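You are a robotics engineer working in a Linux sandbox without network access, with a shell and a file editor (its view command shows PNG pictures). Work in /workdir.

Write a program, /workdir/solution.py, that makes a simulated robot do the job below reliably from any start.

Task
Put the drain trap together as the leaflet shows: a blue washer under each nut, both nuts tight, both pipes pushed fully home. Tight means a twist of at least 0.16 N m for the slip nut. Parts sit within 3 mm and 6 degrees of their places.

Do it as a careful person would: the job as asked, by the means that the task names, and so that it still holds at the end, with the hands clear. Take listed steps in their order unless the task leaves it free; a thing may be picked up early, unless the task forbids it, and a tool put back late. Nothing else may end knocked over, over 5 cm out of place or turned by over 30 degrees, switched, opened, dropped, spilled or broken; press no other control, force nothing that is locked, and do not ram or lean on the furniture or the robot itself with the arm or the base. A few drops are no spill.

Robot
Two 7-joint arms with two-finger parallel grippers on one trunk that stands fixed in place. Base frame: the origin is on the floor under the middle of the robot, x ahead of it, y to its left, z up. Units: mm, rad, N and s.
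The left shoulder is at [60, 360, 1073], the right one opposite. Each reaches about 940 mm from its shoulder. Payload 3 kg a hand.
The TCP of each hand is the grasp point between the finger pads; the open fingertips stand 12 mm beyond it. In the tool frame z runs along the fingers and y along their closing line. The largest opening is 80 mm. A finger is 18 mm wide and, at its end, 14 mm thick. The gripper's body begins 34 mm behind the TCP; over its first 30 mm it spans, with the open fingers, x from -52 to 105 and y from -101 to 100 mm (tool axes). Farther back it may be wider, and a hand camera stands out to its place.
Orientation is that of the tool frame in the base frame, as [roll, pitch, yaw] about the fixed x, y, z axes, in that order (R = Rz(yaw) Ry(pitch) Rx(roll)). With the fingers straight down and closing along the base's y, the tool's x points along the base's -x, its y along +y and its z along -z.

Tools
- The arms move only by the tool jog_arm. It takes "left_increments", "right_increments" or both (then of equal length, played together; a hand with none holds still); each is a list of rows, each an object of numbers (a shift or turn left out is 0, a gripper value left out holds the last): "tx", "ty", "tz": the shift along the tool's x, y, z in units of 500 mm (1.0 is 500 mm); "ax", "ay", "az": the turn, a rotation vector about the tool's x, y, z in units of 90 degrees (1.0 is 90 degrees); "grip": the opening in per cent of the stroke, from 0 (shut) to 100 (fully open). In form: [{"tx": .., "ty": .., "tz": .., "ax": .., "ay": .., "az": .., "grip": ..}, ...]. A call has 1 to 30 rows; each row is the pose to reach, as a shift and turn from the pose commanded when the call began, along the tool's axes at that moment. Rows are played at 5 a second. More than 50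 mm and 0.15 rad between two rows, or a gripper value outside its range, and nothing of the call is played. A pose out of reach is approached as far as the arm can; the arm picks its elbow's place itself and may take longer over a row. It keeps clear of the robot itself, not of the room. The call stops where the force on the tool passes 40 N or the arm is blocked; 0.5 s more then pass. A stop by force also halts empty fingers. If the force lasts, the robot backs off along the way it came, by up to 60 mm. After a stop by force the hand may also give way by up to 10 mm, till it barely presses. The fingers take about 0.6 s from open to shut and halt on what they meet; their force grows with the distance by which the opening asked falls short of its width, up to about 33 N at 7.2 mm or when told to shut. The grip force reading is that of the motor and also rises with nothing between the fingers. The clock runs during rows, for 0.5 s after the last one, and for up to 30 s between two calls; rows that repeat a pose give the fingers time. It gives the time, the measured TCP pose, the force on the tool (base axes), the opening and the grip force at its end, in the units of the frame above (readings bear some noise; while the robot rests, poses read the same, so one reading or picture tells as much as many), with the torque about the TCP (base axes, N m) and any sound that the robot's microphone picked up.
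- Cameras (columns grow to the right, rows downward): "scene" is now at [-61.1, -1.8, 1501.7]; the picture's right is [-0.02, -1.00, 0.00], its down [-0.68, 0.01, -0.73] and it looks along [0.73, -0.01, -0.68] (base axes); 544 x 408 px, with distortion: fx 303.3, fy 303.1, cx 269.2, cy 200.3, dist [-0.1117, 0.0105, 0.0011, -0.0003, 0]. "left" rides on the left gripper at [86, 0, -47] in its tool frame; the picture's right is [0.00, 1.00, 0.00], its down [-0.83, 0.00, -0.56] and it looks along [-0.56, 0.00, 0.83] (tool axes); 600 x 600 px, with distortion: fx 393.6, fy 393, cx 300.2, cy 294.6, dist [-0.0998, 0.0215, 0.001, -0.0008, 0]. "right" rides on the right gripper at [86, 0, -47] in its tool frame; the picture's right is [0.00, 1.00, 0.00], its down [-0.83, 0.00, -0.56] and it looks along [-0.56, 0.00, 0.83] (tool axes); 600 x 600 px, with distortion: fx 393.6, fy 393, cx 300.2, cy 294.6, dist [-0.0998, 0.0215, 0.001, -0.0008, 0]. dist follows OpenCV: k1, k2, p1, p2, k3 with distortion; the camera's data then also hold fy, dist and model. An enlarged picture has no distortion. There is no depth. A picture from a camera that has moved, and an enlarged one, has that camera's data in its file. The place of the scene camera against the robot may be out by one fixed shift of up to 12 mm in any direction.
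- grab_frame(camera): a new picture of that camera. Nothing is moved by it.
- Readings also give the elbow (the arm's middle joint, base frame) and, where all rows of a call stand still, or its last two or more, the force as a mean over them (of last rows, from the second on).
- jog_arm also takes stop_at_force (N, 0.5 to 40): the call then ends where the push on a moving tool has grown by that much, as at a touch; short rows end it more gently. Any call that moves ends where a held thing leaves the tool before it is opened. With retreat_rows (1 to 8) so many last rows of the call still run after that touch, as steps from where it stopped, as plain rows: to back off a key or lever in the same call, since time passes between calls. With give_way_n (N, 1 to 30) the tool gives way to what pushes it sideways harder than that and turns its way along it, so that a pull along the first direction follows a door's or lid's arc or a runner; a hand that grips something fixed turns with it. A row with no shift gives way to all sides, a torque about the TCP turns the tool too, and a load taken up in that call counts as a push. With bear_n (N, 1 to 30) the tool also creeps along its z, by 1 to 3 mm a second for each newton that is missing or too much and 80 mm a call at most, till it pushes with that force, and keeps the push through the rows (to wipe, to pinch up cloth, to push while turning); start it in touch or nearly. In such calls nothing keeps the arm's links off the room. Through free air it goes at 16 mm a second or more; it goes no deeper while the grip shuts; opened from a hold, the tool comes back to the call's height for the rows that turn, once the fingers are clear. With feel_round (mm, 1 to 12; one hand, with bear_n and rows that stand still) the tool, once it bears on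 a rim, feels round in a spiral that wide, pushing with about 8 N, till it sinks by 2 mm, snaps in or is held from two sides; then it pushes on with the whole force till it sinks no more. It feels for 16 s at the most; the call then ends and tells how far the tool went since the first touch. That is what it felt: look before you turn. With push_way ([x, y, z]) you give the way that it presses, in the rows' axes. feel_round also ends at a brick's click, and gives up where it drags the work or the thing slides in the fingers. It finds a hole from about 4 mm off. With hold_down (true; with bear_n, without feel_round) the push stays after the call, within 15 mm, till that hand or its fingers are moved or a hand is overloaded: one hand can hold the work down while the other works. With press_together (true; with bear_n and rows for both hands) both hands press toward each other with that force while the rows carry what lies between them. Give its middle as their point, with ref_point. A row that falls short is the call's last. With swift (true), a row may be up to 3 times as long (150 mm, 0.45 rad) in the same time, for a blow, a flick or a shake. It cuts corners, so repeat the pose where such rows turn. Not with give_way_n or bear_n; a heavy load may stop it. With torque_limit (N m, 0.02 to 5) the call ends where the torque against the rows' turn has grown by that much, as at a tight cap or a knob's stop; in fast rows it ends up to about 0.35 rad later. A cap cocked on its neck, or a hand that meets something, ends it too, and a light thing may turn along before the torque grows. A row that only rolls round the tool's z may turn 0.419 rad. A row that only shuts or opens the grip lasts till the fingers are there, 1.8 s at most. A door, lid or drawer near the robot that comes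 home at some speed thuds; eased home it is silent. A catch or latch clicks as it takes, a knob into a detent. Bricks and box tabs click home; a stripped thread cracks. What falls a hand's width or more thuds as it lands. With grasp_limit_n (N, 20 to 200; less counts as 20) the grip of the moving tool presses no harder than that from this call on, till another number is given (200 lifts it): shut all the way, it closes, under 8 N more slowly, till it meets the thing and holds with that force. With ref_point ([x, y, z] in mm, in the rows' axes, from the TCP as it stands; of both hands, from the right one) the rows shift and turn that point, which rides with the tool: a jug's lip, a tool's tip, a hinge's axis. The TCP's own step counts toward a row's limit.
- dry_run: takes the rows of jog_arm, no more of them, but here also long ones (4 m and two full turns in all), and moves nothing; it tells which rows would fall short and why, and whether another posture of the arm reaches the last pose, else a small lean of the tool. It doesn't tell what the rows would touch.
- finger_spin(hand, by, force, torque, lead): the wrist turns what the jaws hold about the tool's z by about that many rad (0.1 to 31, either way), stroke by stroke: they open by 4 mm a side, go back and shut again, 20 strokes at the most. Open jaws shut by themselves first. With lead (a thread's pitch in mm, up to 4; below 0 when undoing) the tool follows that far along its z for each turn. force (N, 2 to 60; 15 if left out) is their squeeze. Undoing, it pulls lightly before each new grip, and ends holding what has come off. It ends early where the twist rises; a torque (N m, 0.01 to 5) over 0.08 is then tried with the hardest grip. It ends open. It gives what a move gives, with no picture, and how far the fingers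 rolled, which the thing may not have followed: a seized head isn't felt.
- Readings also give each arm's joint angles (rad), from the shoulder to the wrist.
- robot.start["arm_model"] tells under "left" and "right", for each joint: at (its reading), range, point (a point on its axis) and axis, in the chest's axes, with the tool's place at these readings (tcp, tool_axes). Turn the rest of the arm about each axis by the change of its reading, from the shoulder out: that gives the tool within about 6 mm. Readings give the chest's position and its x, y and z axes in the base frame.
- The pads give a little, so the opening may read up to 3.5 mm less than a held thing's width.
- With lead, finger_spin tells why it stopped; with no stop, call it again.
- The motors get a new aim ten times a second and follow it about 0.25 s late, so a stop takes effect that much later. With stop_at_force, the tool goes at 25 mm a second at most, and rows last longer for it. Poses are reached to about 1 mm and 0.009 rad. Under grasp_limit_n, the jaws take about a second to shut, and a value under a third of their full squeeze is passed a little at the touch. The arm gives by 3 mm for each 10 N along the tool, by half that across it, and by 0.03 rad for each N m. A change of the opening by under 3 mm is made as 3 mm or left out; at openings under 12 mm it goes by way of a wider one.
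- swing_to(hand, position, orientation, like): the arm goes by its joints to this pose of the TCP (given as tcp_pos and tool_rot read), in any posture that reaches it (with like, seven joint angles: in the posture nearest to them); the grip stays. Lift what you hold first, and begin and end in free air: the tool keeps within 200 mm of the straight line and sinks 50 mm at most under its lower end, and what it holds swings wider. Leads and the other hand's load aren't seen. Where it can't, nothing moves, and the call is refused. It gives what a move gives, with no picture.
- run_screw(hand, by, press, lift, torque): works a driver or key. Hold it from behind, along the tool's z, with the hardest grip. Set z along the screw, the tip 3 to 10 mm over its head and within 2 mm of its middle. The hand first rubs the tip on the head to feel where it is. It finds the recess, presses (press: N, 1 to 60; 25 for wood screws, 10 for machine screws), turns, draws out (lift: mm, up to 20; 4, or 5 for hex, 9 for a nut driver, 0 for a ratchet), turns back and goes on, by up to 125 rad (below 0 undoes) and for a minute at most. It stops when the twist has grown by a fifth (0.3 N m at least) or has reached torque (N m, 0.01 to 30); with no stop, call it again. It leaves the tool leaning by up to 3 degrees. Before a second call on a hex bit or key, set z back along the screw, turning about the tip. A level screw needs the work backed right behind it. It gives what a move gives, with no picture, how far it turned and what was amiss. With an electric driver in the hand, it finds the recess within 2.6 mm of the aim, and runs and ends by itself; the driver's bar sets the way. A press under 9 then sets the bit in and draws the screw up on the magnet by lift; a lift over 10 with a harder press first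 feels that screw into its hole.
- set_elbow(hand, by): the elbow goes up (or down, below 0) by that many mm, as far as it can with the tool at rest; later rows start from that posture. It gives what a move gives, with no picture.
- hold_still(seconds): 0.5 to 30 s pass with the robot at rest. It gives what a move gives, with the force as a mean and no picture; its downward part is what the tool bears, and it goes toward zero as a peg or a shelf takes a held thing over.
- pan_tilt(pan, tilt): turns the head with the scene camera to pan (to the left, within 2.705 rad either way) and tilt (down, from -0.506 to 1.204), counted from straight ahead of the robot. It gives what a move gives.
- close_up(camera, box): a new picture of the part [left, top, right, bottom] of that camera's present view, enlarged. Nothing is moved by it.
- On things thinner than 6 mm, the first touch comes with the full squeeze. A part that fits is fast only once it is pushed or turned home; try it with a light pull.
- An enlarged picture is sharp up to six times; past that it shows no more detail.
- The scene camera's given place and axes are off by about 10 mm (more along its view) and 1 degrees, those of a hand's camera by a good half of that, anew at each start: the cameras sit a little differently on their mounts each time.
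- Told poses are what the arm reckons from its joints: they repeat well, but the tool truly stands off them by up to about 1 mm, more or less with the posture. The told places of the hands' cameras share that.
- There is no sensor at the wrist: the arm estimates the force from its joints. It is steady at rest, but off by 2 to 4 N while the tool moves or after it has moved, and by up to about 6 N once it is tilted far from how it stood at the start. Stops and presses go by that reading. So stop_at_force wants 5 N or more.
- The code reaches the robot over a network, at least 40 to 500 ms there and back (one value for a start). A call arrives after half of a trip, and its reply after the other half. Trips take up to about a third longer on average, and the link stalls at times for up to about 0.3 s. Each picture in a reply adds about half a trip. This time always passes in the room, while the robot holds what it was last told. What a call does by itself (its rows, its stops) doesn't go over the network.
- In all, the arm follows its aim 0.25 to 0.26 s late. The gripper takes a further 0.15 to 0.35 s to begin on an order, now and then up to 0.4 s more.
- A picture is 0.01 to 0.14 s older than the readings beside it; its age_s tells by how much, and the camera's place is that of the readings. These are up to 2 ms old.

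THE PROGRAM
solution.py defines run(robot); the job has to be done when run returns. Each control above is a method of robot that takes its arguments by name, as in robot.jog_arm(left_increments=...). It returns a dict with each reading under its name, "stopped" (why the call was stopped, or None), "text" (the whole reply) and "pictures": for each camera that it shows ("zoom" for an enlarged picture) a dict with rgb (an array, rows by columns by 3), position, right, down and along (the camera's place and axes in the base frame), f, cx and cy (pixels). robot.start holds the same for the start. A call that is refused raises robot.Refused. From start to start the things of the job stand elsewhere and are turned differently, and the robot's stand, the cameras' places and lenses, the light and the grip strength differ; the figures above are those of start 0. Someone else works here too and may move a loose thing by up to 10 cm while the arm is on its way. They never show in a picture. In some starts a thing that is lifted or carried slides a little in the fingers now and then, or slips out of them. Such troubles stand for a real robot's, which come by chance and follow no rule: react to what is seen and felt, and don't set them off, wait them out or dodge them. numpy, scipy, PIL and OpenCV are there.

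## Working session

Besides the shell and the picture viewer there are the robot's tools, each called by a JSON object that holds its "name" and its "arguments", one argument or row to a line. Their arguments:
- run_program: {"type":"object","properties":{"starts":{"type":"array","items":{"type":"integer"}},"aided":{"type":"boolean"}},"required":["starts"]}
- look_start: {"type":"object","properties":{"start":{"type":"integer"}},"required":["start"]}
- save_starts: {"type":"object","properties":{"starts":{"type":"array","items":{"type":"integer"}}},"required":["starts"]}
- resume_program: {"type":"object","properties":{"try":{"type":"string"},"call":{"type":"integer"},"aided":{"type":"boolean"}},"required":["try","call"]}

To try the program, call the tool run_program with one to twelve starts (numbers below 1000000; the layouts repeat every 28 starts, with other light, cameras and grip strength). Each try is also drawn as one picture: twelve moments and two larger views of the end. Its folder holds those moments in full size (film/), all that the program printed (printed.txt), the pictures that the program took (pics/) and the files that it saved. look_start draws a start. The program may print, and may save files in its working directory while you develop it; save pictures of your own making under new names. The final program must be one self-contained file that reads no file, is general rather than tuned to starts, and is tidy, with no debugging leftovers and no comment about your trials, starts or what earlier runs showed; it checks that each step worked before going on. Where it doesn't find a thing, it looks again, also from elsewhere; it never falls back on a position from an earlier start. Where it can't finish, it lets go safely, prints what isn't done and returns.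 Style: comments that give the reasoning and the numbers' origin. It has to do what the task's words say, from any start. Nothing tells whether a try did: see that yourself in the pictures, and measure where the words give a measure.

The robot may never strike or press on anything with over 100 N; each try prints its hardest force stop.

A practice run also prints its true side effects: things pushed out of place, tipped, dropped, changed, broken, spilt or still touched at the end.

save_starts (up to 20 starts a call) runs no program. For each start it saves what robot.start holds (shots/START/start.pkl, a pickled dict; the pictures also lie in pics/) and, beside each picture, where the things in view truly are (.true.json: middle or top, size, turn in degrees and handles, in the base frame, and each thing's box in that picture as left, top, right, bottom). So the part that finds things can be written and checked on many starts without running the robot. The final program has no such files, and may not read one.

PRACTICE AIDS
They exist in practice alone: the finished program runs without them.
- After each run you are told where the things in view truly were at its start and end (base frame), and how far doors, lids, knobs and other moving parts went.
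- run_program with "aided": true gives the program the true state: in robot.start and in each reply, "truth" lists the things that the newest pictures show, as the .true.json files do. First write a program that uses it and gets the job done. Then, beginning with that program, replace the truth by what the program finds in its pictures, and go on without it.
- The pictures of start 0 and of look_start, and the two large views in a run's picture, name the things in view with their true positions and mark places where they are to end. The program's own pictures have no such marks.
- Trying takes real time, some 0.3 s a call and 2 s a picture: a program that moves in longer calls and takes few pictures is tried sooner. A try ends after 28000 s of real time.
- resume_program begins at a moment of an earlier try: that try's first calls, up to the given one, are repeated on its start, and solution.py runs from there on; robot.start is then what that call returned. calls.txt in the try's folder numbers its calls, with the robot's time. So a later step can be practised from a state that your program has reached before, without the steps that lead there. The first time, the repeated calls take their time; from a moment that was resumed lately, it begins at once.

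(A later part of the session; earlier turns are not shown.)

{"name": "run_program", "arguments": {
  "starts": [29,30,31,33,34,35,36,37,38,39,40,53],
  "aided": true
}}

```text
start 29: the program ran to its end; ended at 697 s after 322 calls; force stops 0; side effects: none; picture: runs/029_start29/film.png
truly, at the start (base frame, mm): slip washer middle [668.0, 175.0, 770.0], turned -90.0 degrees; slip washer middle [668.0, -45.0, 770.0], turned -90.0 degrees; flanged tailpiece middle [743.0, 225.0, 812.0], turned 0.0 degrees; outlet elbow middle [813.0, -135.0, 815.0], turned -90.0 degrees; flange washer middle [888.0, 44.0, 764.0], turned 177.0 degrees; slip nut middle [694.0, 107.0, 768.0], turned 93.0 degrees; slip nut middle [715.0, -160.0, 768.0], turned 34.0 degrees
truly, at the end (base frame, mm): slip washer middle [794.0, 109.0, 907.0], turned -92.0 degrees; slip washer middle [793.0, 20.0, 877.0], turned -114.0 degrees; flanged tailpiece middle [743.0, 225.0, 812.0], turned 0.0 degrees; outlet elbow middle [813.0, -135.0, 815.0], turned -90.0 degrees; flange washer middle [888.0, 44.0, 764.0], turned 177.0 degrees; slip nut middle [793.0, 20.0, 875.0], turned 38.0 degrees; slip nut middle [793.0, 110.0, 905.0], turned 47.0 degrees
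(let fall: blue washer)
(let fall: slip nut)
(let fall: slip nut)
(let fall: slip nut)
(let fall: slip nut)
The trap is together.

start 30: the program ran to its end; ended at 819 s after 307 calls; force stops 0; side effects: none; picture: runs/029_start30/film.png
truly, at the start (base frame, mm): slip washer middle [668.0, 175.0, 770.0], turned -90.0 degrees; slip washer middle [668.0, -45.0, 770.0], turned -90.0 degrees; flanged tailpiece middle [839.0, 209.0, 812.0], turned 70.0 degrees; outlet elbow middle [813.0, -135.0, 815.0], turned -90.0 degrees; flange washer middle [879.0, 72.0, 764.0], turned 30.0 degrees; slip nut middle [624.0, 244.0, 768.0], turned 82.0 degrees; slip nut middle [737.0, -113.0, 768.0], turned -88.0 degrees; trap bend middle [793.0, 65.0, 832.0], turned -90.0 degrees; trap board middle [743.0, 65.0, 789.0], turned -90.0 degrees
truly, at the end (base frame, mm): slip washer middle [792.0, 109.0, 907.0], turned -45.0 degrees; slip washer middle [793.0, 20.0, 877.0], turned -111.0 degrees; flanged tailpiece middle [839.0, 209.0, 812.0], turned 70.0 degrees; outlet elbow middle [813.0, -135.0, 815.0], turned -90.0 degrees; flange washer middle [889.0, 71.0, 764.0], turned 18.0 degrees; slip nut middle [869.0, 56.0, 777.0], turned -84.0 degrees; slip nut middle [793.0, 20.0, 875.0], turned -81.0 degrees
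(let fall: blue washer)
(let fall: slip nut)
(let fall: slip nut)
the slip nut lies the other way round
the slip nut lies the other way round
the other hand can't take the slip nut over
no grasp reaches the slip nut
no grasp reaches the slip nut
no grasp reaches the slip nut
no grasp reaches the slip nut
no grasp reaches the slip nut
no grasp reaches the slip nut
no grasp reaches the slip nut
Giving up: 7 attempts failed
Not done: fit the slip nut at the high mouth
Not done: tighten the slip nut at the high mouth

start 31: the program ran to its end; ended at 711 s after 335 calls; force stops 0; side effects: none; picture: runs/029_start31/film.png
truly, at the start (base frame, mm): slip washer middle [668.0, 125.0, 770.0], turned -90.0 degrees; slip washer middle [668.0, -95.0, 770.0], turned -90.0 degrees; flanged tailpiece middle [829.0, 264.0, 812.0], turned -7.0 degrees; outlet elbow middle [813.0, -185.0, 815.0], turned -90.0 degrees; flange washer middle [600.0, 47.0, 764.0], turned -31.0 degrees; slip nut middle [678.0, 225.0, 768.0], turned -90.0 degrees; slip nut middle [701.0, -187.0, 768.0], turned -77.0 degrees; trap bend middle [793.0, 15.0, 832.0], turned -90.0 degrees; trap board middle [743.0, 15.0, 789.0], turned -90.0 degrees
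truly, at the end (base frame, mm): slip washer middle [794.0, 59.0, 907.0], turned -93.0 degrees; slip washer middle [793.0, -30.0, 877.0], turned -90.0 degrees; flanged tailpiece middle [829.0, 264.0, 812.0], turned -7.0 degrees; outlet elbow middle [813.0, -185.0, 815.0], turned -90.0 degrees; flange washer middle [600.0, 47.0, 764.0], turned -31.0 degrees; slip nut middle [793.0, 60.0, 905.0], turned -146.0 degrees; slip nut middle [793.0, -30.0, 875.0], turned -37.0 degrees
(let fall: blue washer)
(let fall: slip nut)
(let fall: slip nut)
the low mouth does not look as it should
(let fall: slip nut)
(let fall: slip nut)
The trap is together.

start 33: the program ran to its end; ended at 633 s after 289 calls; force stops 0; side effects: none; picture: runs/029_start33/film.png
truly, at the start (base frame, mm): slip washer middle [668.0, 175.0, 770.0], turned -90.0 degrees; slip washer middle [668.0, -45.0, 770.0], turned -90.0 degrees; flanged tailpiece middle [748.0, 211.0, 812.0], turned 96.0 degrees; outlet elbow middle [813.0, -135.0, 815.0], turned -90.0 degrees; flange washer middle [684.0, 74.0, 764.0], turned -147.0 degrees; slip nut middle [583.0, 166.0, 764.0], turned 111.0 degrees; slip nut middle [701.0, -142.0, 768.0], turned -81.0 degrees; trap bend middle [793.0, 65.0, 832.0], turned -90.0 degrees; trap board middle [743.0, 65.0, 789.0], turned -90.0 degrees
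truly, at the end (base frame, mm): slip washer middle [793.0, 20.0, 877.0], turned -119.0 degrees; slip washer middle [793.0, 110.0, 907.0], turned -53.0 degrees; flanged tailpiece middle [748.0, 211.0, 812.0], turned 96.0 degrees; outlet elbow middle [813.0, -135.0, 815.0], turned -90.0 degrees; flange washer middle [684.0, 74.0, 764.0], turned -147.0 degrees; slip nut middle [793.0, 110.0, 905.0], turned 54.0 degrees; slip nut middle [793.0, 20.0, 875.0], turned -74.0 degrees
(let fall: blue washer)
(let fall: slip nut)
(let fall: slip nut)
(let fall: slip nut)
The trap is together.

start 34: the program ran to its end; ended at 611 s after 288 calls; force stops 0; side effects: none; picture: runs/029_start34/film.png
truly, at the start (base frame, mm): slip washer middle [668.0, 25.0, 770.0], turned -90.0 degrees; slip washer middle [668.0, -195.0, 770.0], turned -90.0 degrees; flanged tailpiece middle [767.0, 212.0, 794.0], turned 89.0 degrees; outlet elbow middle [813.0, -285.0, 815.0], turned -90.0 degrees; flange washer middle [885.0, -260.0, 764.0], turned -25.0 degrees; slip nut middle [582.0, -108.0, 763.0], turned -107.0 degrees; slip nut middle [742.0, -299.0, 768.0], turned -23.0 degrees
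truly, at the end (base frame, mm): slip washer middle [793.0, -130.0, 877.0], turned -90.0 degrees; slip washer middle [793.0, -40.0, 907.0], turned -63.0 degrees; flanged tailpiece middle [767.0, 212.0, 794.0], turned 89.0 degrees; outlet elbow middle [813.0, -285.0, 815.0], turned -90.0 degrees; flange washer middle [885.0, -260.0, 764.0], turned -25.0 degrees; slip nut middle [793.0, -40.0, 905.0], turned 161.0 degrees; slip nut middle [793.0, -130.0, 875.0], turned 10.0 degrees
(let fall: blue washer)
(let fall: slip nut)
(let fall: slip nut)
(let fall: slip nut)
The trap is together.

start 35: the program ran to its end; ended at 732 s after 304 calls; force stops 0; side effects: none; picture: runs/029_start35/film.png
truly, at the start (base frame, mm): slip washer middle [668.0, 175.0, 770.0], turned -90.0 degrees; slip washer middle [668.0, -45.0, 770.0], turned -90.0 degrees; flanged tailpiece middle [852.0, 272.0, 812.0], turned 83.0 degrees; outlet elbow middle [813.0, -135.0, 815.0], turned -90.0 degrees; flange washer middle [580.0, 140.0, 755.0], turned 79.0 degrees; slip nut middle [678.0, 275.0, 768.0], turned -90.0 degrees; slip nut middle [689.0, 29.0, 768.0], turned 169.0 degrees
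truly, at the end (base frame, mm): slip washer middle [793.0, 20.0, 877.0], turned -126.0 degrees; slip washer middle [793.0, 111.0, 907.0], turned -135.0 degrees; flanged tailpiece middle [852.0, 272.0, 812.0], turned 83.0 degrees; outlet elbow middle [813.0, -135.0, 815.0], turned -90.0 degrees; flange washer middle [580.0, 140.0, 754.0], turned 79.0 degrees; slip nut middle [794.0, 20.0, 875.0], turned -131.0 degrees; slip nut middle [793.0, 110.0, 905.0], turned -72.0 degrees
(let fall: blue washer)
the blue washer has slid to the fingertips
(let fall: slip nut)
(let fall: slip nut)
(let fall: slip nut)
The trap is together.

start 36: the program ran to its end; ended at 480 s after 217 calls; force stops 0; side effects: none; picture: runs/029_start36/film.png
truly, at the start (base frame, mm): slip washer middle [668.0, 225.0, 770.0], turned -90.0 degrees; slip washer middle [668.0, 5.0, 770.0], turned -90.0 degrees; flanged tailpiece middle [755.0, 314.0, 812.0], turned 119.0 degrees; outlet elbow middle [813.0, -85.0, 815.0], turned -90.0 degrees; flange washer middle [654.0, 82.0, 764.0], turned -123.0 degrees; slip nut middle [582.0, 251.0, 763.0], turned 68.0 degrees; slip nut middle [745.0, -87.0, 768.0], turned 75.0 degrees; trap bend middle [793.0, 115.0, 832.0], turned -90.0 degrees
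truly, at the end (base frame, mm): slip washer middle [793.0, 71.0, 877.0], turned -118.0 degrees; slip washer middle [794.0, 160.0, 907.0], turned -70.0 degrees; flanged tailpiece middle [755.0, 314.0, 812.0], turned 119.0 degrees; outlet elbow middle [813.0, -85.0, 815.0], turned -90.0 degrees; flange washer middle [654.0, 82.0, 764.0], turned -123.0 degrees; slip nut middle [794.0, 160.0, 905.0], turned 63.0 degrees; slip nut middle [793.0, 70.0, 875.0], turned 51.0 degrees
(let fall: blue washer)
(let fall: slip nut)
(let fall: slip nut)
The trap is together.

start 37: the program ran to its end; ended at 674 s after 284 calls; force stops 0; side effects: none; picture: runs/029_start37/film.png
truly, at the start (base frame, mm): slip washer middle [668.0, 75.0, 770.0], turned -90.0 degrees; slip washer middle [668.0, -145.0, 770.0], turned -90.0 degrees; flanged tailpiece middle [736.0, 87.0, 812.0], turned -176.0 degrees; outlet elbow middle [813.0, -235.0, 815.0], turned -90.0 degrees; flange washer middle [695.0, -11.0, 764.0], turned -169.0 degrees; slip nut middle [600.0, 114.0, 768.0], turned -178.0 degrees; slip nut middle [744.0, -197.0, 768.0], turned 14.0 degrees
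truly, at the end (base frame, mm): slip washer middle [794.0, 10.0, 907.0], turned -90.0 degrees; slip washer middle [793.0, -80.0, 877.0], turned -78.0 degrees; flanged tailpiece middle [736.0, 87.0, 812.0], turned -176.0 degrees; outlet elbow middle [813.0, -235.0, 815.0], turned -90.0 degrees; flange washer middle [695.0, -8.0, 764.0], turned -171.0 degrees; slip nut middle [793.0, -80.0, 875.0], turned -163.0 degrees; slip nut middle [794.0, 10.0, 905.0], turned 99.0 degrees
(let fall: blue washer)
from near by, the blue washer sits right after all
(let fall: slip nut)
(let fall: slip nut)
(let fall: slip nut)
The trap is together.

start 38: the program ran to its end; ended at 574 s after 221 calls; force stops 0; side effects: none; picture: runs/029_start38/film.png
truly, at the start (base frame, mm): slip washer middle [668.0, 125.0, 770.0], turned -90.0 degrees; slip washer middle [668.0, -95.0, 770.0], turned -90.0 degrees; flanged tailpiece middle [796.0, 343.0, 761.0], turned 169.0 degrees; outlet elbow middle [813.0, -185.0, 815.0], turned -90.0 degrees; flange washer middle [602.0, -186.0, 764.0], turned -23.0 degrees; slip nut middle [584.0, 130.0, 764.0], turned -87.0 degrees; slip nut middle [678.0, -195.0, 768.0], turned -90.0 degrees; trap bend middle [793.0, 15.0, 832.0], turned -90.0 degrees; trap board middle [743.0, 15.0, 789.0], turned -90.0 degrees
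truly, at the end (base frame, mm): slip washer middle [792.0, -31.0, 877.0], turned -107.0 degrees; slip washer middle [791.0, 56.0, 912.0], turned 88.0 degrees; flanged tailpiece middle [796.0, 343.0, 761.0], turned 169.0 degrees; outlet elbow middle [813.0, -185.0, 815.0], turned -90.0 degrees; flange washer middle [602.0, -186.0, 764.0], turned -23.0 degrees; slip nut middle [583.0, 130.0, 764.0], turned -87.0 degrees; slip nut middle [678.0, -195.0, 768.0], turned -90.0 degrees
the right hand did not get through: stopped in row 5 (right hand): the held thing left the tool; the commanded
the left hand did not get through: stopped in row 9 (left hand): the held thing left the tool; the commanded p
(let fall: blue washer)
the fingers did not close on the blue washer
the blue washer is no longer where it was seen
no blue washer was found
the blue washer is no longer where it was seen
the blue washer is no longer where it was seen
Giving up: 7 attempts failed
Not done: fit the blue washer at the high mouth
Not done: fit the slip nut at the low mouth
Not done: tighten the slip nut at the low mouth
Not done: fit the slip nut at the high mouth
Not done: tighten the slip nut at the high mouth

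start 39: the program ran to its end; ended at 908 s after 376 calls; force stops 0; side effects: none; picture: runs/029_start39/film.png
truly, at the start (base frame, mm): slip washer middle [668.0, 125.0, 770.0], turned -90.0 degrees; slip washer middle [668.0, -95.0, 770.0], turned -90.0 degrees; flanged tailpiece middle [841.0, 159.0, 812.0], turned -62.0 degrees; outlet elbow middle [813.0, -185.0, 815.0], turned -90.0 degrees; flange washer middle [666.0, 54.0, 764.0], turned -169.0 degrees; slip nut middle [594.0, 232.0, 768.0], turned 64.0 degrees; slip nut middle [684.0, -208.0, 768.0], turned 156.0 degrees
truly, at the end (base frame, mm): slip washer middle [793.0, 60.0, 907.0], turned -114.0 degrees; slip washer middle [793.0, -29.0, 877.0], turned -96.0 degrees; flanged tailpiece middle [841.0, 159.0, 812.0], turned -62.0 degrees; outlet elbow middle [813.0, -185.0, 815.0], turned -90.0 degrees; flange washer middle [666.0, 54.0, 764.0], turned -169.0 degrees; slip nut middle [793.0, -29.0, 875.0], turned 65.0 degrees; slip nut middle [793.0, 60.0, 934.0], turned -124.0 degrees
(let fall: blue washer)
(let fall: slip nut)
(let fall: slip nut)
(let fall: slip nut)
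(let fall: slip nut)
no slip nut was found
the slip nut is no longer where it was seen
the slip nut is no longer where it was seen
the slip nut is no longer where it was seen
the slip nut is no longer where it was seen
Giving up: 7 attempts failed
Not done: fit the slip nut at the high mouth
Not done: tighten the slip nut at the high mouth

start 40: the program ran to its end; ended at 616 s after 284 calls; force stops 0; side effects: none; picture: runs/029_start40/film.png
truly, at the start (base frame, mm): slip washer middle [668.0, 75.0, 770.0], turned -90.0 degrees; slip washer middle [668.0, -145.0, 770.0], turned -90.0 degrees; flanged tailpiece middle [836.0, 245.0, 794.0], turned -28.0 degrees; outlet elbow middle [813.0, -235.0, 815.0], turned -90.0 degrees; flange washer middle [687.0, -18.0, 764.0], turned 169.0 degrees; slip nut middle [678.0, 175.0, 768.0], turned -90.0 degrees; slip nut middle [738.0, -156.0, 768.0], turned -98.0 degrees; trap bend middle [793.0, -35.0, 832.0], turned -90.0 degrees; trap board middle [743.0, -35.0, 789.0], turned -90.0 degrees
truly, at the end (base frame, mm): slip washer middle [793.0, -80.0, 877.0], turned -91.0 degrees; slip washer middle [794.0, 10.0, 907.0], turned -81.0 degrees; flanged tailpiece middle [836.0, 245.0, 794.0], turned -28.0 degrees; outlet elbow middle [813.0, -235.0, 815.0], turned -90.0 degrees; flange washer middle [687.0, -18.0, 764.0], turned 169.0 degrees; slip nut middle [794.0, 10.0, 905.0], turned -121.0 degrees; slip nut middle [793.0, -80.0, 875.0], turned -71.0 degrees
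(let fall: blue washer)
(let fall: slip nut)
(let fall: slip nut)
(let fall: slip nut)
The trap is together.

start 53: the program ran to its end; ended at 409 s after 173 calls; force stops 0; side effects: none; picture: runs/029_start53/film.png
truly, at the start (base frame, mm): slip washer middle [668.0, 125.0, 770.0], turned -90.0 degrees; slip washer middle [668.0, -95.0, 770.0], turned -90.0 degrees; flanged tailpiece middle [853.0, 239.0, 812.0], turned -35.0 degrees; outlet elbow middle [813.0, -185.0, 815.0], turned -90.0 degrees; flange washer middle [601.0, 161.0, 764.0], turned -55.0 degrees; slip nut middle [637.0, 37.0, 768.0], turned 58.0 degrees; slip nut middle [725.0, -190.0, 768.0], turned -4.0 degrees; trap bend middle [793.0, 15.0, 832.0], turned -90.0 degrees; trap board middle [743.0, 15.0, 789.0], turned -90.0 degrees
truly, at the end (base frame, mm): slip washer middle [791.0, -30.0, 877.0], turned -94.0 degrees; slip washer middle [787.0, 60.0, 913.0], turned -90.0 degrees; flanged tailpiece middle [851.0, 239.0, 812.0], turned -35.0 degrees; outlet elbow middle [812.0, -185.0, 815.0], turned -90.0 degrees; flange washer middle [598.0, 161.0, 764.0], turned -55.0 degrees; slip nut middle [635.0, 37.0, 768.0], turned 59.0 degrees; slip nut middle [724.0, -190.0, 768.0], turned -4.0 degrees
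(let fall: blue washer)
the fingers did not close on the blue washer
the blue washer is no longer where it was seen
the blue washer is no longer where it was seen
the blue washer is no longer where it was seen
the blue washer is no longer where it was seen
the blue washer is no longer where it was seen
Giving up: 7 attempts failed
Not done: fit the blue washer at the high mouth
Not done: fit the slip nut at the low mouth
Not done: tighten the slip nut at the low mouth
Not done: fit the slip nut at the high mouth
Not done: tighten the slip nut at the high mouth
```

```bash
cd /workdir/dev; ls; cat mk.sh; wc -l p*.py clean_v1.py; ls /workdir; ls /workdir/runs 2>/dev/null | tail -20
```

```text
b3.py
base.py
bundle2.py
clean_v1.py
dbg.py
dims.py
e1.py
e2.py
e3.py
e4.py
e5.py
e6.py
e7.py
e8.py
ed.py
finger.pkl
finger2.pkl
fingerba.py
fingerba2.py
lastv.py
lg.sh
mk.sh
o1.txt
o2.txt
p1_core.py
p2_parts.py
p3_find.py
p3_rolled.bak
p4_arms.py
p5_plan.py
p6_job.py
show.py
st1.py
st2.py
t10.py
t2h.py
tdrop.py
tf2.py
tf3.py
tf4.py
tf5.py
tf6.py
tf7.py
tf8.py
tf9.py
tfind.py
th.py
th2.py
tl.py
tplan.py
trake.py
trake2.py
tsim.py
tsw.py
util.py
x_cock.py
x_drop.py
x_inj.py
x_noise.py
x_two.py
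#!/bin/sh
cd /workdir/dev; cat p1_core.py p2_parts.py p3_find.py p4_arms.py p5_plan.py p6_job.py "$@" > ../solution.py; python3 -m py_compile ../solution.py; wc -l ../solution.py
   314 p1_core.py
   157 p2_parts.py
   240 p3_find.py
   182 p4_arms.py
   368 p5_plan.py
   599 p6_job.py
  1823 clean_v1.py
  3683 total
__pycache__
dev
dev_021
mont.py
pics
runs
shots
solution.py
start0
tab.py
tab.txt
tab2.py
028_start44
028_start45
028_start47
028_start48
028_start49
028_start51
028_start55
028_start56
029_start29
029_start30
029_start31
029_start33
029_start34
029_start35
029_start36
029_start37
029_start38
029_start39
029_start40
029_start53
```

```bash
cd /workdir/dev; cat p1_core.py p2_parts.py
```

```text
import collections
import copy
import functools
import itertools

import cv2
import numpy as np
from scipy.spatial.transform import Rotation

# ---------------------------------------------------------------------------
# Poses: 4 x 4 matrices, in mm
# ---------------------------------------------------------------------------

X, Y, Z = np.eye(3)
HANDS = ("left", "right")


def first_item(entry):
    return entry[0]


def unit(v):
    return v / np.maximum(np.linalg.norm(v, axis=-1, keepdims=True), 1e-9)


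def rotation(vector):
    return cv2.Rodrigues(np.array(vector, float))[0]


def about(axis, degrees):
    return rotation(np.asarray(axis) * np.radians(degrees))


def rotation_vector(matrix):
    return Rotation.from_matrix(matrix[:3, :3]).as_rotvec()


def angle(a, b):
    """Degrees between two unit vectors."""
    return np.degrees(np.arccos(np.clip(a @ b, -1, 1)))


def bringing(a, b):
    """The smallest rotation that takes the unit vector a to b."""
    axis = np.cross(a, b)
    if np.linalg.norm(axis) < 1e-9:
        axis = np.cross(a, [0.6, 0.8, 0])
    return about(unit(axis), angle(a, b))


def pose(position=(0, 0, 0), axes=np.eye(3)):
    matrix = np.eye(4)
    matrix[:3, :3], matrix[:3, 3] = axes, position
    return matrix


def inverse(frame):
    return pose(-frame[:3, 3] @ frame[:3, :3], frame[:3, :3].T)


def carry(frame, points):
    """Points given in a frame, expressed in that frame's parent."""
    return np.asarray(points, float) @ frame[:3, :3].T + frame[:3, 3]


def carry_each(frames, points):
    frames = np.asarray(frames)
    return points @ frames[:, :3, :3].transpose(0, 2, 1) + frames[:, None, :3, 3]


def shifted(frame, shift):
    return pose(frame[:3, 3] + shift, frame[:3, :3])


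def turned(frame, turn, pivot):
    return pose(pivot + turn @ (frame[:3, 3] - pivot), turn @ frame[:3, :3])


def between(a, b, share):
    turn = rotation(share * rotation_vector(inverse(a) @ b))
    return pose(a[:3, 3] + share * (b[:3, 3] - a[:3, 3]), a[:3, :3] @ turn)


def gap(a, b):
    """How far two poses are apart: mm and degrees."""
    return (np.linalg.norm(a[:3, 3] - b[:3, 3]),
            np.degrees(np.linalg.norm(rotation_vector(inverse(a) @ b))))


def spokes(count):
    t = (np.arange(count) + 0.5) * 2 * np.pi / count
    return np.c_[np.cos(t), np.sin(t), 0 * t]


def grid(*ranges):
    return np.stack(np.meshgrid(*ranges, indexing="ij"), -1).reshape(-1, len(ranges)).astype(float)


def span(half, step):
    return np.arange(-round(half / step), round(half / step) + 1) * float(step)


# ---------------------------------------------------------------------------
# Pictures, and fitting edge models to them
# ---------------------------------------------------------------------------

# Colour mixes in which an edge is looked for. Wood is poor in blue, so white
# plastic stands out best in the blue channel alone.
LIGHT, WHITE, BLUE, RED = [0.33, 0.34, 0.33], [0, 0, 1], [-0.7, 0, 0.7], [0.7, -1, 0]
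ANY = [0, 0, 0]  # any change of colour, where the background is unknown


class View:
    """One picture with its camera's pose and lens."""

    def __init__(self, picture, frame):
        self.rgb = cv2.GaussianBlur(picture["rgb"].astype(np.float32), (0, 0), 0.7)
        self.frame = frame
        self.focal = np.array([picture["f"], picture.get("fy", picture["f"])])
        self.centre = np.array([picture["cx"], picture["cy"]])
        self.dist = np.array(picture.get("dist", np.zeros(5)), float)
        self.hidden = np.zeros(self.rgb.shape[:2], np.uint8)

    @property
    def eye(self):
        return self.frame[:3, 3]

    def project(self, points):
        q = (points - self.eye) @ self.frame[:3, :3]
        depth = np.maximum(q[..., 2], 1.0)
        x, y = np.clip(q[..., 0] / depth, -3, 3), np.clip(q[..., 1] / depth, -3, 3)
        k1, k2, p1, p2, k3 = self.dist
        r = x * x + y * y
        return np.stack([x * k + 2 * p1 * x * y + p2 * (r + 2 * x * x),
                         y * k + 2 * p2 * x * y + p1 * (r + 2 * y * y)], -1) * self.focal + self.centre

    def rays(self, pixels):
        flat = (np.asarray(pixels, float).reshape(-1, 1, 2) - self.centre) / self.focal
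        flat = cv2.undistortPoints(flat, np.eye(3), self.dist)[:, 0]
        return unit(np.c_[flat, np.ones(len(flat))]) @ self.frame[:3, :3].T

    def sample(self, pixels, image=None):
        pixels = pixels.astype(np.float32)
        return cv2.remap(self.rgb if image is None else image, pixels[..., 0], pixels[..., 1],
                         cv2.INTER_LINEAR, borderMode=cv2.BORDER_REPLICATE)

    def shows(self, pixels):
        size = np.array(self.hidden.shape[::-1])
        at = np.clip(np.round(pixels), 0, size - 1).astype(int)
        inside = ((pixels > 3) & (pixels < size - 4)).all(-1)
        return inside & (self.hidden[at[..., 1], at[..., 0]] == 0)

    def hide(self, corners):
        """Leave what lies behind a convex body out of later fits."""
        hull = cv2.convexHull(np.round(self.project(corners)).astype(np.int32))
        cv2.fillConvexPoly(self.hidden, hull, 1)
        cv2.polylines(self.hidden, [hull], True, 1, 5)


def edge(points, tangents, rising, mix):
    """Edge samples as rows of: point, tangent, the way in which the mix rises, the mix."""
    return np.stack(np.broadcast_arrays(points, tangents, rising, np.array(mix, float)), 1)


def placed(edges, frame):
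    return np.concatenate([carry(frame, edges[:, :1]), edges[:, 1:3] @ frame[:3, :3].T, edges[:, 3:]], 1)


def drawn(view, frame, edges):
    """Where edge samples fall in a picture, and their normals there."""
    at, along, up = (view.project(carry(frame, edges[:, 0] + 0.1 * d))
                     for d in (0, edges[:, 1], edges[:, 2]))
    normal = unit((along - at)[:, ::-1] * [1, -1])
    return at, normal * np.where(((up - at) * normal).sum(1) < 0, -1, 1)[:, None]


def steepness(change, mix):
    """How well a change of colour suits an edge. In shade or before the leaflet, white may be the darker side."""
    mixed, plain = (change * mix).sum(-1), np.linalg.norm(change, axis=-1) / 1.73
    return np.where((mix == WHITE).all(-1), np.maximum(mixed, plain / 2), np.where(mix.any(-1), mixed, plain))


def snap(view, at, normal, mix, reach):
    """The offset (px) of the best edge along each normal, and whether there is one."""
    t = np.arange(-reach - 1, reach + 1.1, 0.5)
    profile = view.sample(at[:, None] + t[:, None] * normal[:, None])
    slope, t = steepness(profile[:, 2:] - profile[:, :-2], mix[:, None]), t[2:-2]
    before, peak, after = slope[:, :-2], slope[:, 1:-1], slope[:, 2:]
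    merit = np.sqrt(np.maximum(peak, 0)) * (peak >= before) * (peak >= after)
    best = np.arange(len(at)), np.argmax(merit * np.exp(-0.5 * (t / reach) ** 2), 1)
    a, b, c = before[best], peak[best], after[best]
    offset = t[best[1]] + np.clip(0.25 * (a - c) / np.minimum(a - 2 * b + c, -1e-6), -0.5, 0.5)
    return offset, merit[best] ** 2 > 2.5  # grey levels a pixel: above the smoothed grain


def fit(views, model, frame, loose, reaches=(6, 4, 2.5, 1.5), pivot=(0, 0, 0)):
    """Refine a pose so that the model's edges lie on those of the pictures.

    model(eye) gives the edges seen from a point of its own frame. loose is how
    far the first pose may be out: mm along and degrees about its three axes.
    Returns the pose and the share of the visible samples that lie on an edge.
    """
    scale = np.r_[loose[:3], np.radians(loose[3:])]

    def moved(x):
        x = x * scale
        return frame @ shifted(turned(np.eye(4), rotation(x[3:]), np.array(pivot)), x[:3])

    def misses(x):
        there = moved(x)
        return np.concatenate([((view.project(carry(there, points)) - found) * normal).sum(1)
                               for view, points, found, normal in matches])

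    x = np.zeros(6)
    for reach in reaches:
        now, matches, visible = moved(x), [], 0
        for view in views:
            edges = model(carry(inverse(now), view.eye))
            at, normal = drawn(view, now, edges)
            seen = view.shows(at)
            if seen.sum() < max(10, 0.3 * len(at)):
                continue
            offset, good = snap(view, at, normal, edges[:, 3], reach)
            good &= seen
            visible += seen.sum()
            matches.append((view, edges[good, 0], (at + offset[:, None] * normal)[good], normal[good]))
        if sum(len(match[1]) for match in matches) < 10:
            return frame, 0.0
        for _ in range(3):
            miss = misses(x)
            slopes = np.stack([(misses(x + 1e-3 * e) - miss) / 1e-3 for e in np.eye(6)], 1)
            # Cauchy weights drop wrong matches; a match counts as good to a pixel.
            weighted = slopes / (1 + (3 * miss / reach) ** 2)[:, None]
            x = x - np.linalg.solve(weighted.T @ slopes + np.eye(6), weighted.T @ miss + x)
    # From near by, the models' own doubt of half a millimetre is more than the pictures'.
    nearest = min(np.linalg.norm(view.eye - carry(frame, pivot)) / view.focal[0] for view in views)
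    return moved(x), (abs(misses(x)) < max(0.8, 0.5 / nearest)).sum() / visible


def search(view, model, frames, shifts, width=2.0):
    """Coarse match: the best of some poses, each tried with every shift (base axes)."""
    smooth = cv2.GaussianBlur(view.rgb, (0, 0), width / 2)
    best, most = frames[0], -np.inf
    for frame in frames:
        edges = model(carry(inverse(frame), view.eye))[::2]
        if not len(edges):
            continue
        step = width * drawn(view, frame, edges)[1]
        at = view.project(carry(frame, edges[:, 0]) + shifts[:, None])
        change = view.sample(at + step, smooth) - view.sample(at - step, smooth)
        # The cap keeps a few harsh edges from outvoting many fair ones.
        scores = (np.tanh(steepness(change, edges[:, 3]) / 20) * view.shows(at)).mean(1)
        if scores.max() > most:
            best, most = shifted(frame, shifts[scores.argmax()]), scores.max()
    return best


# ---------------------------------------------------------------------------
# The hand as its own camera sees it
# ---------------------------------------------------------------------------

# Straight edges of a finger, measured from hand pictures: from, to (tool x,
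# distance out from the pad's face, tool z), samples, and for the borders of the
# black pad the way in which the picture gets lighter.
FINGER_EDGES = [
    ((8.89, 9.31, -4.07), (8.64, 9.38, 9.43), 14, (0, 1, 0)),
    ((7.46, 7.94, -5.43), (-8.58, 8.10, -5.27), 12, (0, 1, 0)),
    ((-9.09, 7.47, -4.91), (-8.90, 0.54, -4.81), 7, (-1, 0, 0)),
    ((6.89, 8.33, 11.71), (6.44, 0.49, 11.87), 8, (0, 0, 1)),
    ((-9.17, 8.61, -6.48), (-10.63, 17.69, -21.98), 20, None),
    ((8.77, 14.30, -4.18), (8.60, 14.25, 9.35), 10, None),
    ((8.66, 7.76, -4.88), (8.68, 0.52, -4.86), 5, None),
]


def finger_edges(opening):
    rows = []
    for mirror in ([1, 1, 1], [1, -1, 1]):
        for a, b, count, lighter in FINGER_EDGES:
            a, b = (np.array([a, b]) + Y * opening / 2) * mirror
            points = a + (b - a) * ((np.arange(count) + 0.5) / count)[:, None]
            rows.append(edge(points, unit(b - a), np.multiply(lighter or Y, mirror),
                             LIGHT if lighter else ANY))
    return np.concatenate(rows)


def told_frame(picture):
    axes = np.c_[picture["right"], picture["down"], picture["along"]]
    return pose(picture["position"], Rotation.from_matrix(axes).as_matrix())


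def find_mount(pictures, told, opening):
    """The camera's true pose in the tool frame, from where it sees the fingers."""
    views = [View(picture, told) for picture in pictures]
    edges = finger_edges(opening)
    # In the mean of the pictures the fingers stay sharp while the background fades.
    mean = View(dict(pictures[0], rgb=np.mean([p["rgb"] for p in pictures], 0)), told)
    # The mount is out by some 4 mm across the view and 7 mm along it; cover over three times that.
    shifts = grid(span(13, 1), span(13, 1), span(26, 2)) @ told[:3, :3].T
    first = search(mean, lambda eye: edges, [pose()], shifts, 3.0)
    seen, share = fit(views, lambda eye: edges, first, [5, 5, 5, 0.8, 0.8, 0.8])
    return inverse(seen) @ told, share


def hide_fingers(view, tool, opening):
    pad = grid([-9, 9], [0, 14.5], [-5.5, 12])
    shank = np.r_[grid([-9, 9], [8, 16], [-5]), grid([-11, 11], [17, 27], [-22, -34])]
    for mirror in ([1, 1, 1], [1, -1, 1]):
        for piece in (pad, shank):
            view.hide(carry(tool, (piece + Y * opening / 2) * mirror))
    view.hide(carry(tool, grid([-20, 20], span(100, 20), [-34, -50])))


# ---------------------------------------------------------------------------
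# The parts. All sizes were measured in enlarged hand pictures. A part's frame
# lies in the middle of the face that is lowest in the finished trap, z up.
# ---------------------------------------------------------------------------


def beyond(*excesses):
    """The distance to a body, from how far points lie beyond its faces; below 0 inside."""
    return np.sqrt(sum(np.maximum(e, 0) ** 2 for e in excesses)) + np.minimum(np.maximum.reduce(excesses), 0)


def cylinder_distance(points, radius, low, high):
    x, y, z = np.moveaxis(points, -1, 0)
    return beyond(np.sqrt(x * x + y * y) - radius, np.maximum(low - z, z - high))


def box_distance(points, low, high):
    return beyond(*(np.maximum(a - p, p - b) for p, a, b in zip(np.moveaxis(points, -1, 0), low, high)))


def flanks(eye, middles, ways, radius, mix):
    """The two lines along which the sight grazes a tube."""
    toward = eye - middles
    toward = toward - (toward * ways).sum(-1, keepdims=True) * ways
    near = np.minimum(radius / np.maximum(np.linalg.norm(toward, axis=1, keepdims=True), 1e-6), 1)
    toward = unit(toward)
    outs = [near * toward + side * np.sqrt(1 - near ** 2) * np.cross(ways, toward) for side in (1, -1)]
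    return np.concatenate([edge(middles + radius * out, ways, -out, mix)[near[:, 0] < 1] for out in outs])


def unhidden(edges, eye, solid):
    """The edge samples that the part itself doesn't cover."""
    steps = np.arange(1.0, 130, 1.5)[:, None]
    return edges[~solid(edges[:, :1] + steps * unit(eye - edges[:, :1])).any(1)]


class Round:
    """A part turned about z. Its walls are lists of (radius, height), bottom to top.

    creases are the heights of inner ridges that show against the part itself,
    unseen those of ridges that never show.
    """

    symmetric = True

    def __init__(self, name, mix, outer, inner, creases=(), unseen=(), width=None):
        self.name, self.mix, self.creases, self.unseen = name, mix, creases, unseen
        self.outer, self.inner = np.array(outer, float), np.array(inner, float)
        self.radius, self.height = self.outer[:, 0].max(), self.outer[-1, 1]
        self.width = width or 2 * self.radius  # where the pads take it
        self.bore = self.inner[-1, 0]
        self.middle = Z * (self.outer[0, 1] + self.height) / 2
        self.swap = pose(self.height * Z, about(X, 180))  # the other way up, in the same place
        self.skin = np.concatenate([self.radius * spokes(12) + Z * z
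                                    for z in np.linspace(0, self.height, 2 + int(self.height / 25))])

    def solid(self, points):
        r, z = np.hypot(points[..., 0], points[..., 1]), points[..., 2]
        return ((r < np.interp(z, self.outer[:, 1], self.outer[:, 0], left=0, right=0) - 0.1)
                & (r > np.interp(z, self.inner[:, 1], self.inner[:, 0]) + 0.1))

    def distance(self, points):
        return cylinder_distance(points, max(self.radius, self.width / 2), self.outer[0, 1], self.height)

    def edges(self, eye):
        section = np.r_[self.outer, self.inner[::-1]]
        sides = np.roll(section, -1, 0) - section
        normals = unit(sides[:, ::-1] * [1, -1])
        out, rows = spokes(72), []
        around = np.cross(Z, out)
        for i, (r, z) in enumerate(section):
            a, b = normals[i - 1], normals[i]
            if a[0] * b[1] - a[1] * b[0] > 0 and z not in self.unseen:  # only a ridge can be part of the outline
                points = r * out + z * Z
                a, b = a[0] * out + a[1] * Z, b[0] * out + b[1] * Z
                faces_a, faces_b = (((eye - points) * n).sum(1) > 0 for n in (a, b))
                rows.append(edge(points, around, -a - b, self.mix)[faces_a != faces_b])
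                if i >= len(self.outer) and z in self.creases:  # a bore is darker than its rim
                    rows.append(edge(points, around, out, LIGHT)[faces_a & faces_b])
            if sides[i, 0] == 0 and sides[i, 1] > 8:
                heights = np.arange(z + 2, z + sides[i, 1] - 1, 3)
                rows.append(flanks(eye, heights[:, None] * Z, Z, r, self.mix))
        return unhidden(np.concatenate(rows), eye, self.solid)


class Elbow:
    """The outlet elbow: up along z, round a quarter circle, then out along x."""

    name, mix, symmetric = "outlet elbow", WHITE, False
    radius, width, bore = 19.0, 38.0, 17.0
    rise, sweep, length = 62.0, 35.0, 95.0  # straight leg, radius of the curve, reach of the outlet
    level = rise + sweep
    height = level + radius
    middle, outlet = np.array([30.0, 0, 70]), np.array([length, 0, level])

    def __init__(self):
        t = np.linspace(0, np.pi / 2, 15)[:, None]
        leg, outlet = np.arange(5, self.rise, 3), np.arange(self.sweep + 3, self.length - 1, 3)
        self.line = np.r_[leg[:, None] * Z,
                          self.sweep * ((1 - np.cos(t)) * X + np.sin(t) * Z) + self.rise * Z,
                          outlet[:, None] * X + self.level * Z]
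        self.ways = np.r_[[Z] * len(leg), np.sin(t) * X + np.cos(t) * Z, [X] * len(outlet)]
        # The two ends differ only in the chamfer, which makes the leg a little longer.
        self.ends = [(Round("end", WHITE, [(rim, 0), (self.radius, 3), (self.radius, 6)],
                            [(self.bore, 0), (self.bore, 6)], creases=(0,), unseen=(6,)), frame)
                     for rim, frame in ((PIPE_END, pose()), (self.radius, pose(self.outlet, about(Y, -90))))]
        self.swap = pose([self.level, 0, self.level], about(unit(X - Z), 180))  # takes each end to the other's place
        self.skin = np.concatenate([carry(pose(self.line[i] - 5 * Z * (i == 0), bringing(Z, self.ways[i])),
                                          self.radius * spokes(8))
                                    for i in np.linspace(0, len(self.line) - 1, 8).astype(int)])

    def distance(self, points):
        x, y, z = points[..., 0], points[..., 1], points[..., 2]
        curve = np.hypot(np.hypot(x - self.sweep, z - self.rise) - self.sweep, y) - self.radius
        outlet = np.stack([z - self.level, y, x], -1)
        return np.minimum.reduce([cylinder_distance(points, self.radius, 0, self.rise + 1),
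                                  np.where((x < self.sweep) & (z > self.rise), curve, np.inf),
                                  cylinder_distance(outlet, self.radius, self.sweep - 1, self.length)])

    def solid(self, points):
        return self.distance(points) < -0.1

    def edges(self, eye):
        rows = [placed(end.edges(carry(inverse(frame), eye)), frame) for end, frame in self.ends]
        rows.append(flanks(eye, self.line, self.ways, self.radius, WHITE))
        return unhidden(np.concatenate(rows), eye, self.solid)


PIPE_END = 17.6  # the radius of the pipes' chamfered ends
BLUE_WASHER = Round("blue washer", BLUE, [(22, 0), (22.85, 2), (22.85, 6), (22, 8)], [(20, 0), (20, 8)], width=46)
RED_WASHER = Round("red washer", RED, [(14.8, 0), (16, 3), (16, 9), (22, 9), (22, 13)],
                   [(12.9, 0), (12.9, 13)], creases=(0, 13))
NUT = Round("slip nut", WHITE, [(28.6, 0), (28.6, 18), (27.3, 19.5)],
            [(26, 0), (26, 16), (20, 16), (21, 19.5)], creases=(19.5,), width=60)  # over its ribs
TAILPIECE = Round("tailpiece", WHITE, [(17.6, 0), (18.9, 3), (18.9, 105), (22, 105), (22, 108)],
                  [(17, 0), (17.15, 108)], creases=(108,), width=38)
ELBOW = Elbow()
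PIPES = {"low": ELBOW, "high": TAILPIECE}
# A mouth of the bend, with its frame in the rim: the washer's recess, then the socket.
MOUTH = Round("mouth", WHITE, [(21, -75), (21, -32), (24, -32), (24, -16), (25.3, -16), (25.3, -1.5), (25, 0)],
              [(17, -75), (17, -30), (19.5, -30), (19.5, -3), (23.45, -3), (23.45, 0)],
              creases=(-30, -3, 0), unseen=(-75, -32, -16))

RECESS, SOCKET = 3.0, 30.4    # under the rim: the washer's seat and the pipe's stop
SPIGOT = 9.0                  # the red washer's length under its flange
MOUTH_SPACING = 90.0
MOUTH_HEIGHTS = {"low": 118.0, "high": 148.0}  # over the board
BOARD_THICKNESS = 18.0
RAIL_HEIGHT = 8.0             # the blue washers are laid out on rails
PEG_HEIGHT = 32.0             # a peg on each side of the bend can hold a pipe upright
NUT_RESTS, NUT_SEATS = 4.0, 11.0  # its foot under the rim: set on the thread, and screwed home
NUT_TURNS = 3                 # from the one to the other
# How far over its seat a part's lower face is level with the top of what it goes onto.
ENTRY = {BLUE_WASHER: RECESS, NUT: NUT_SEATS - RECESS + BLUE_WASHER.height, RED_WASHER: SPIGOT,
         TAILPIECE: SOCKET - NUT_SEATS + NUT.height, ELBOW: SOCKET - NUT_SEATS + NUT.height}
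```

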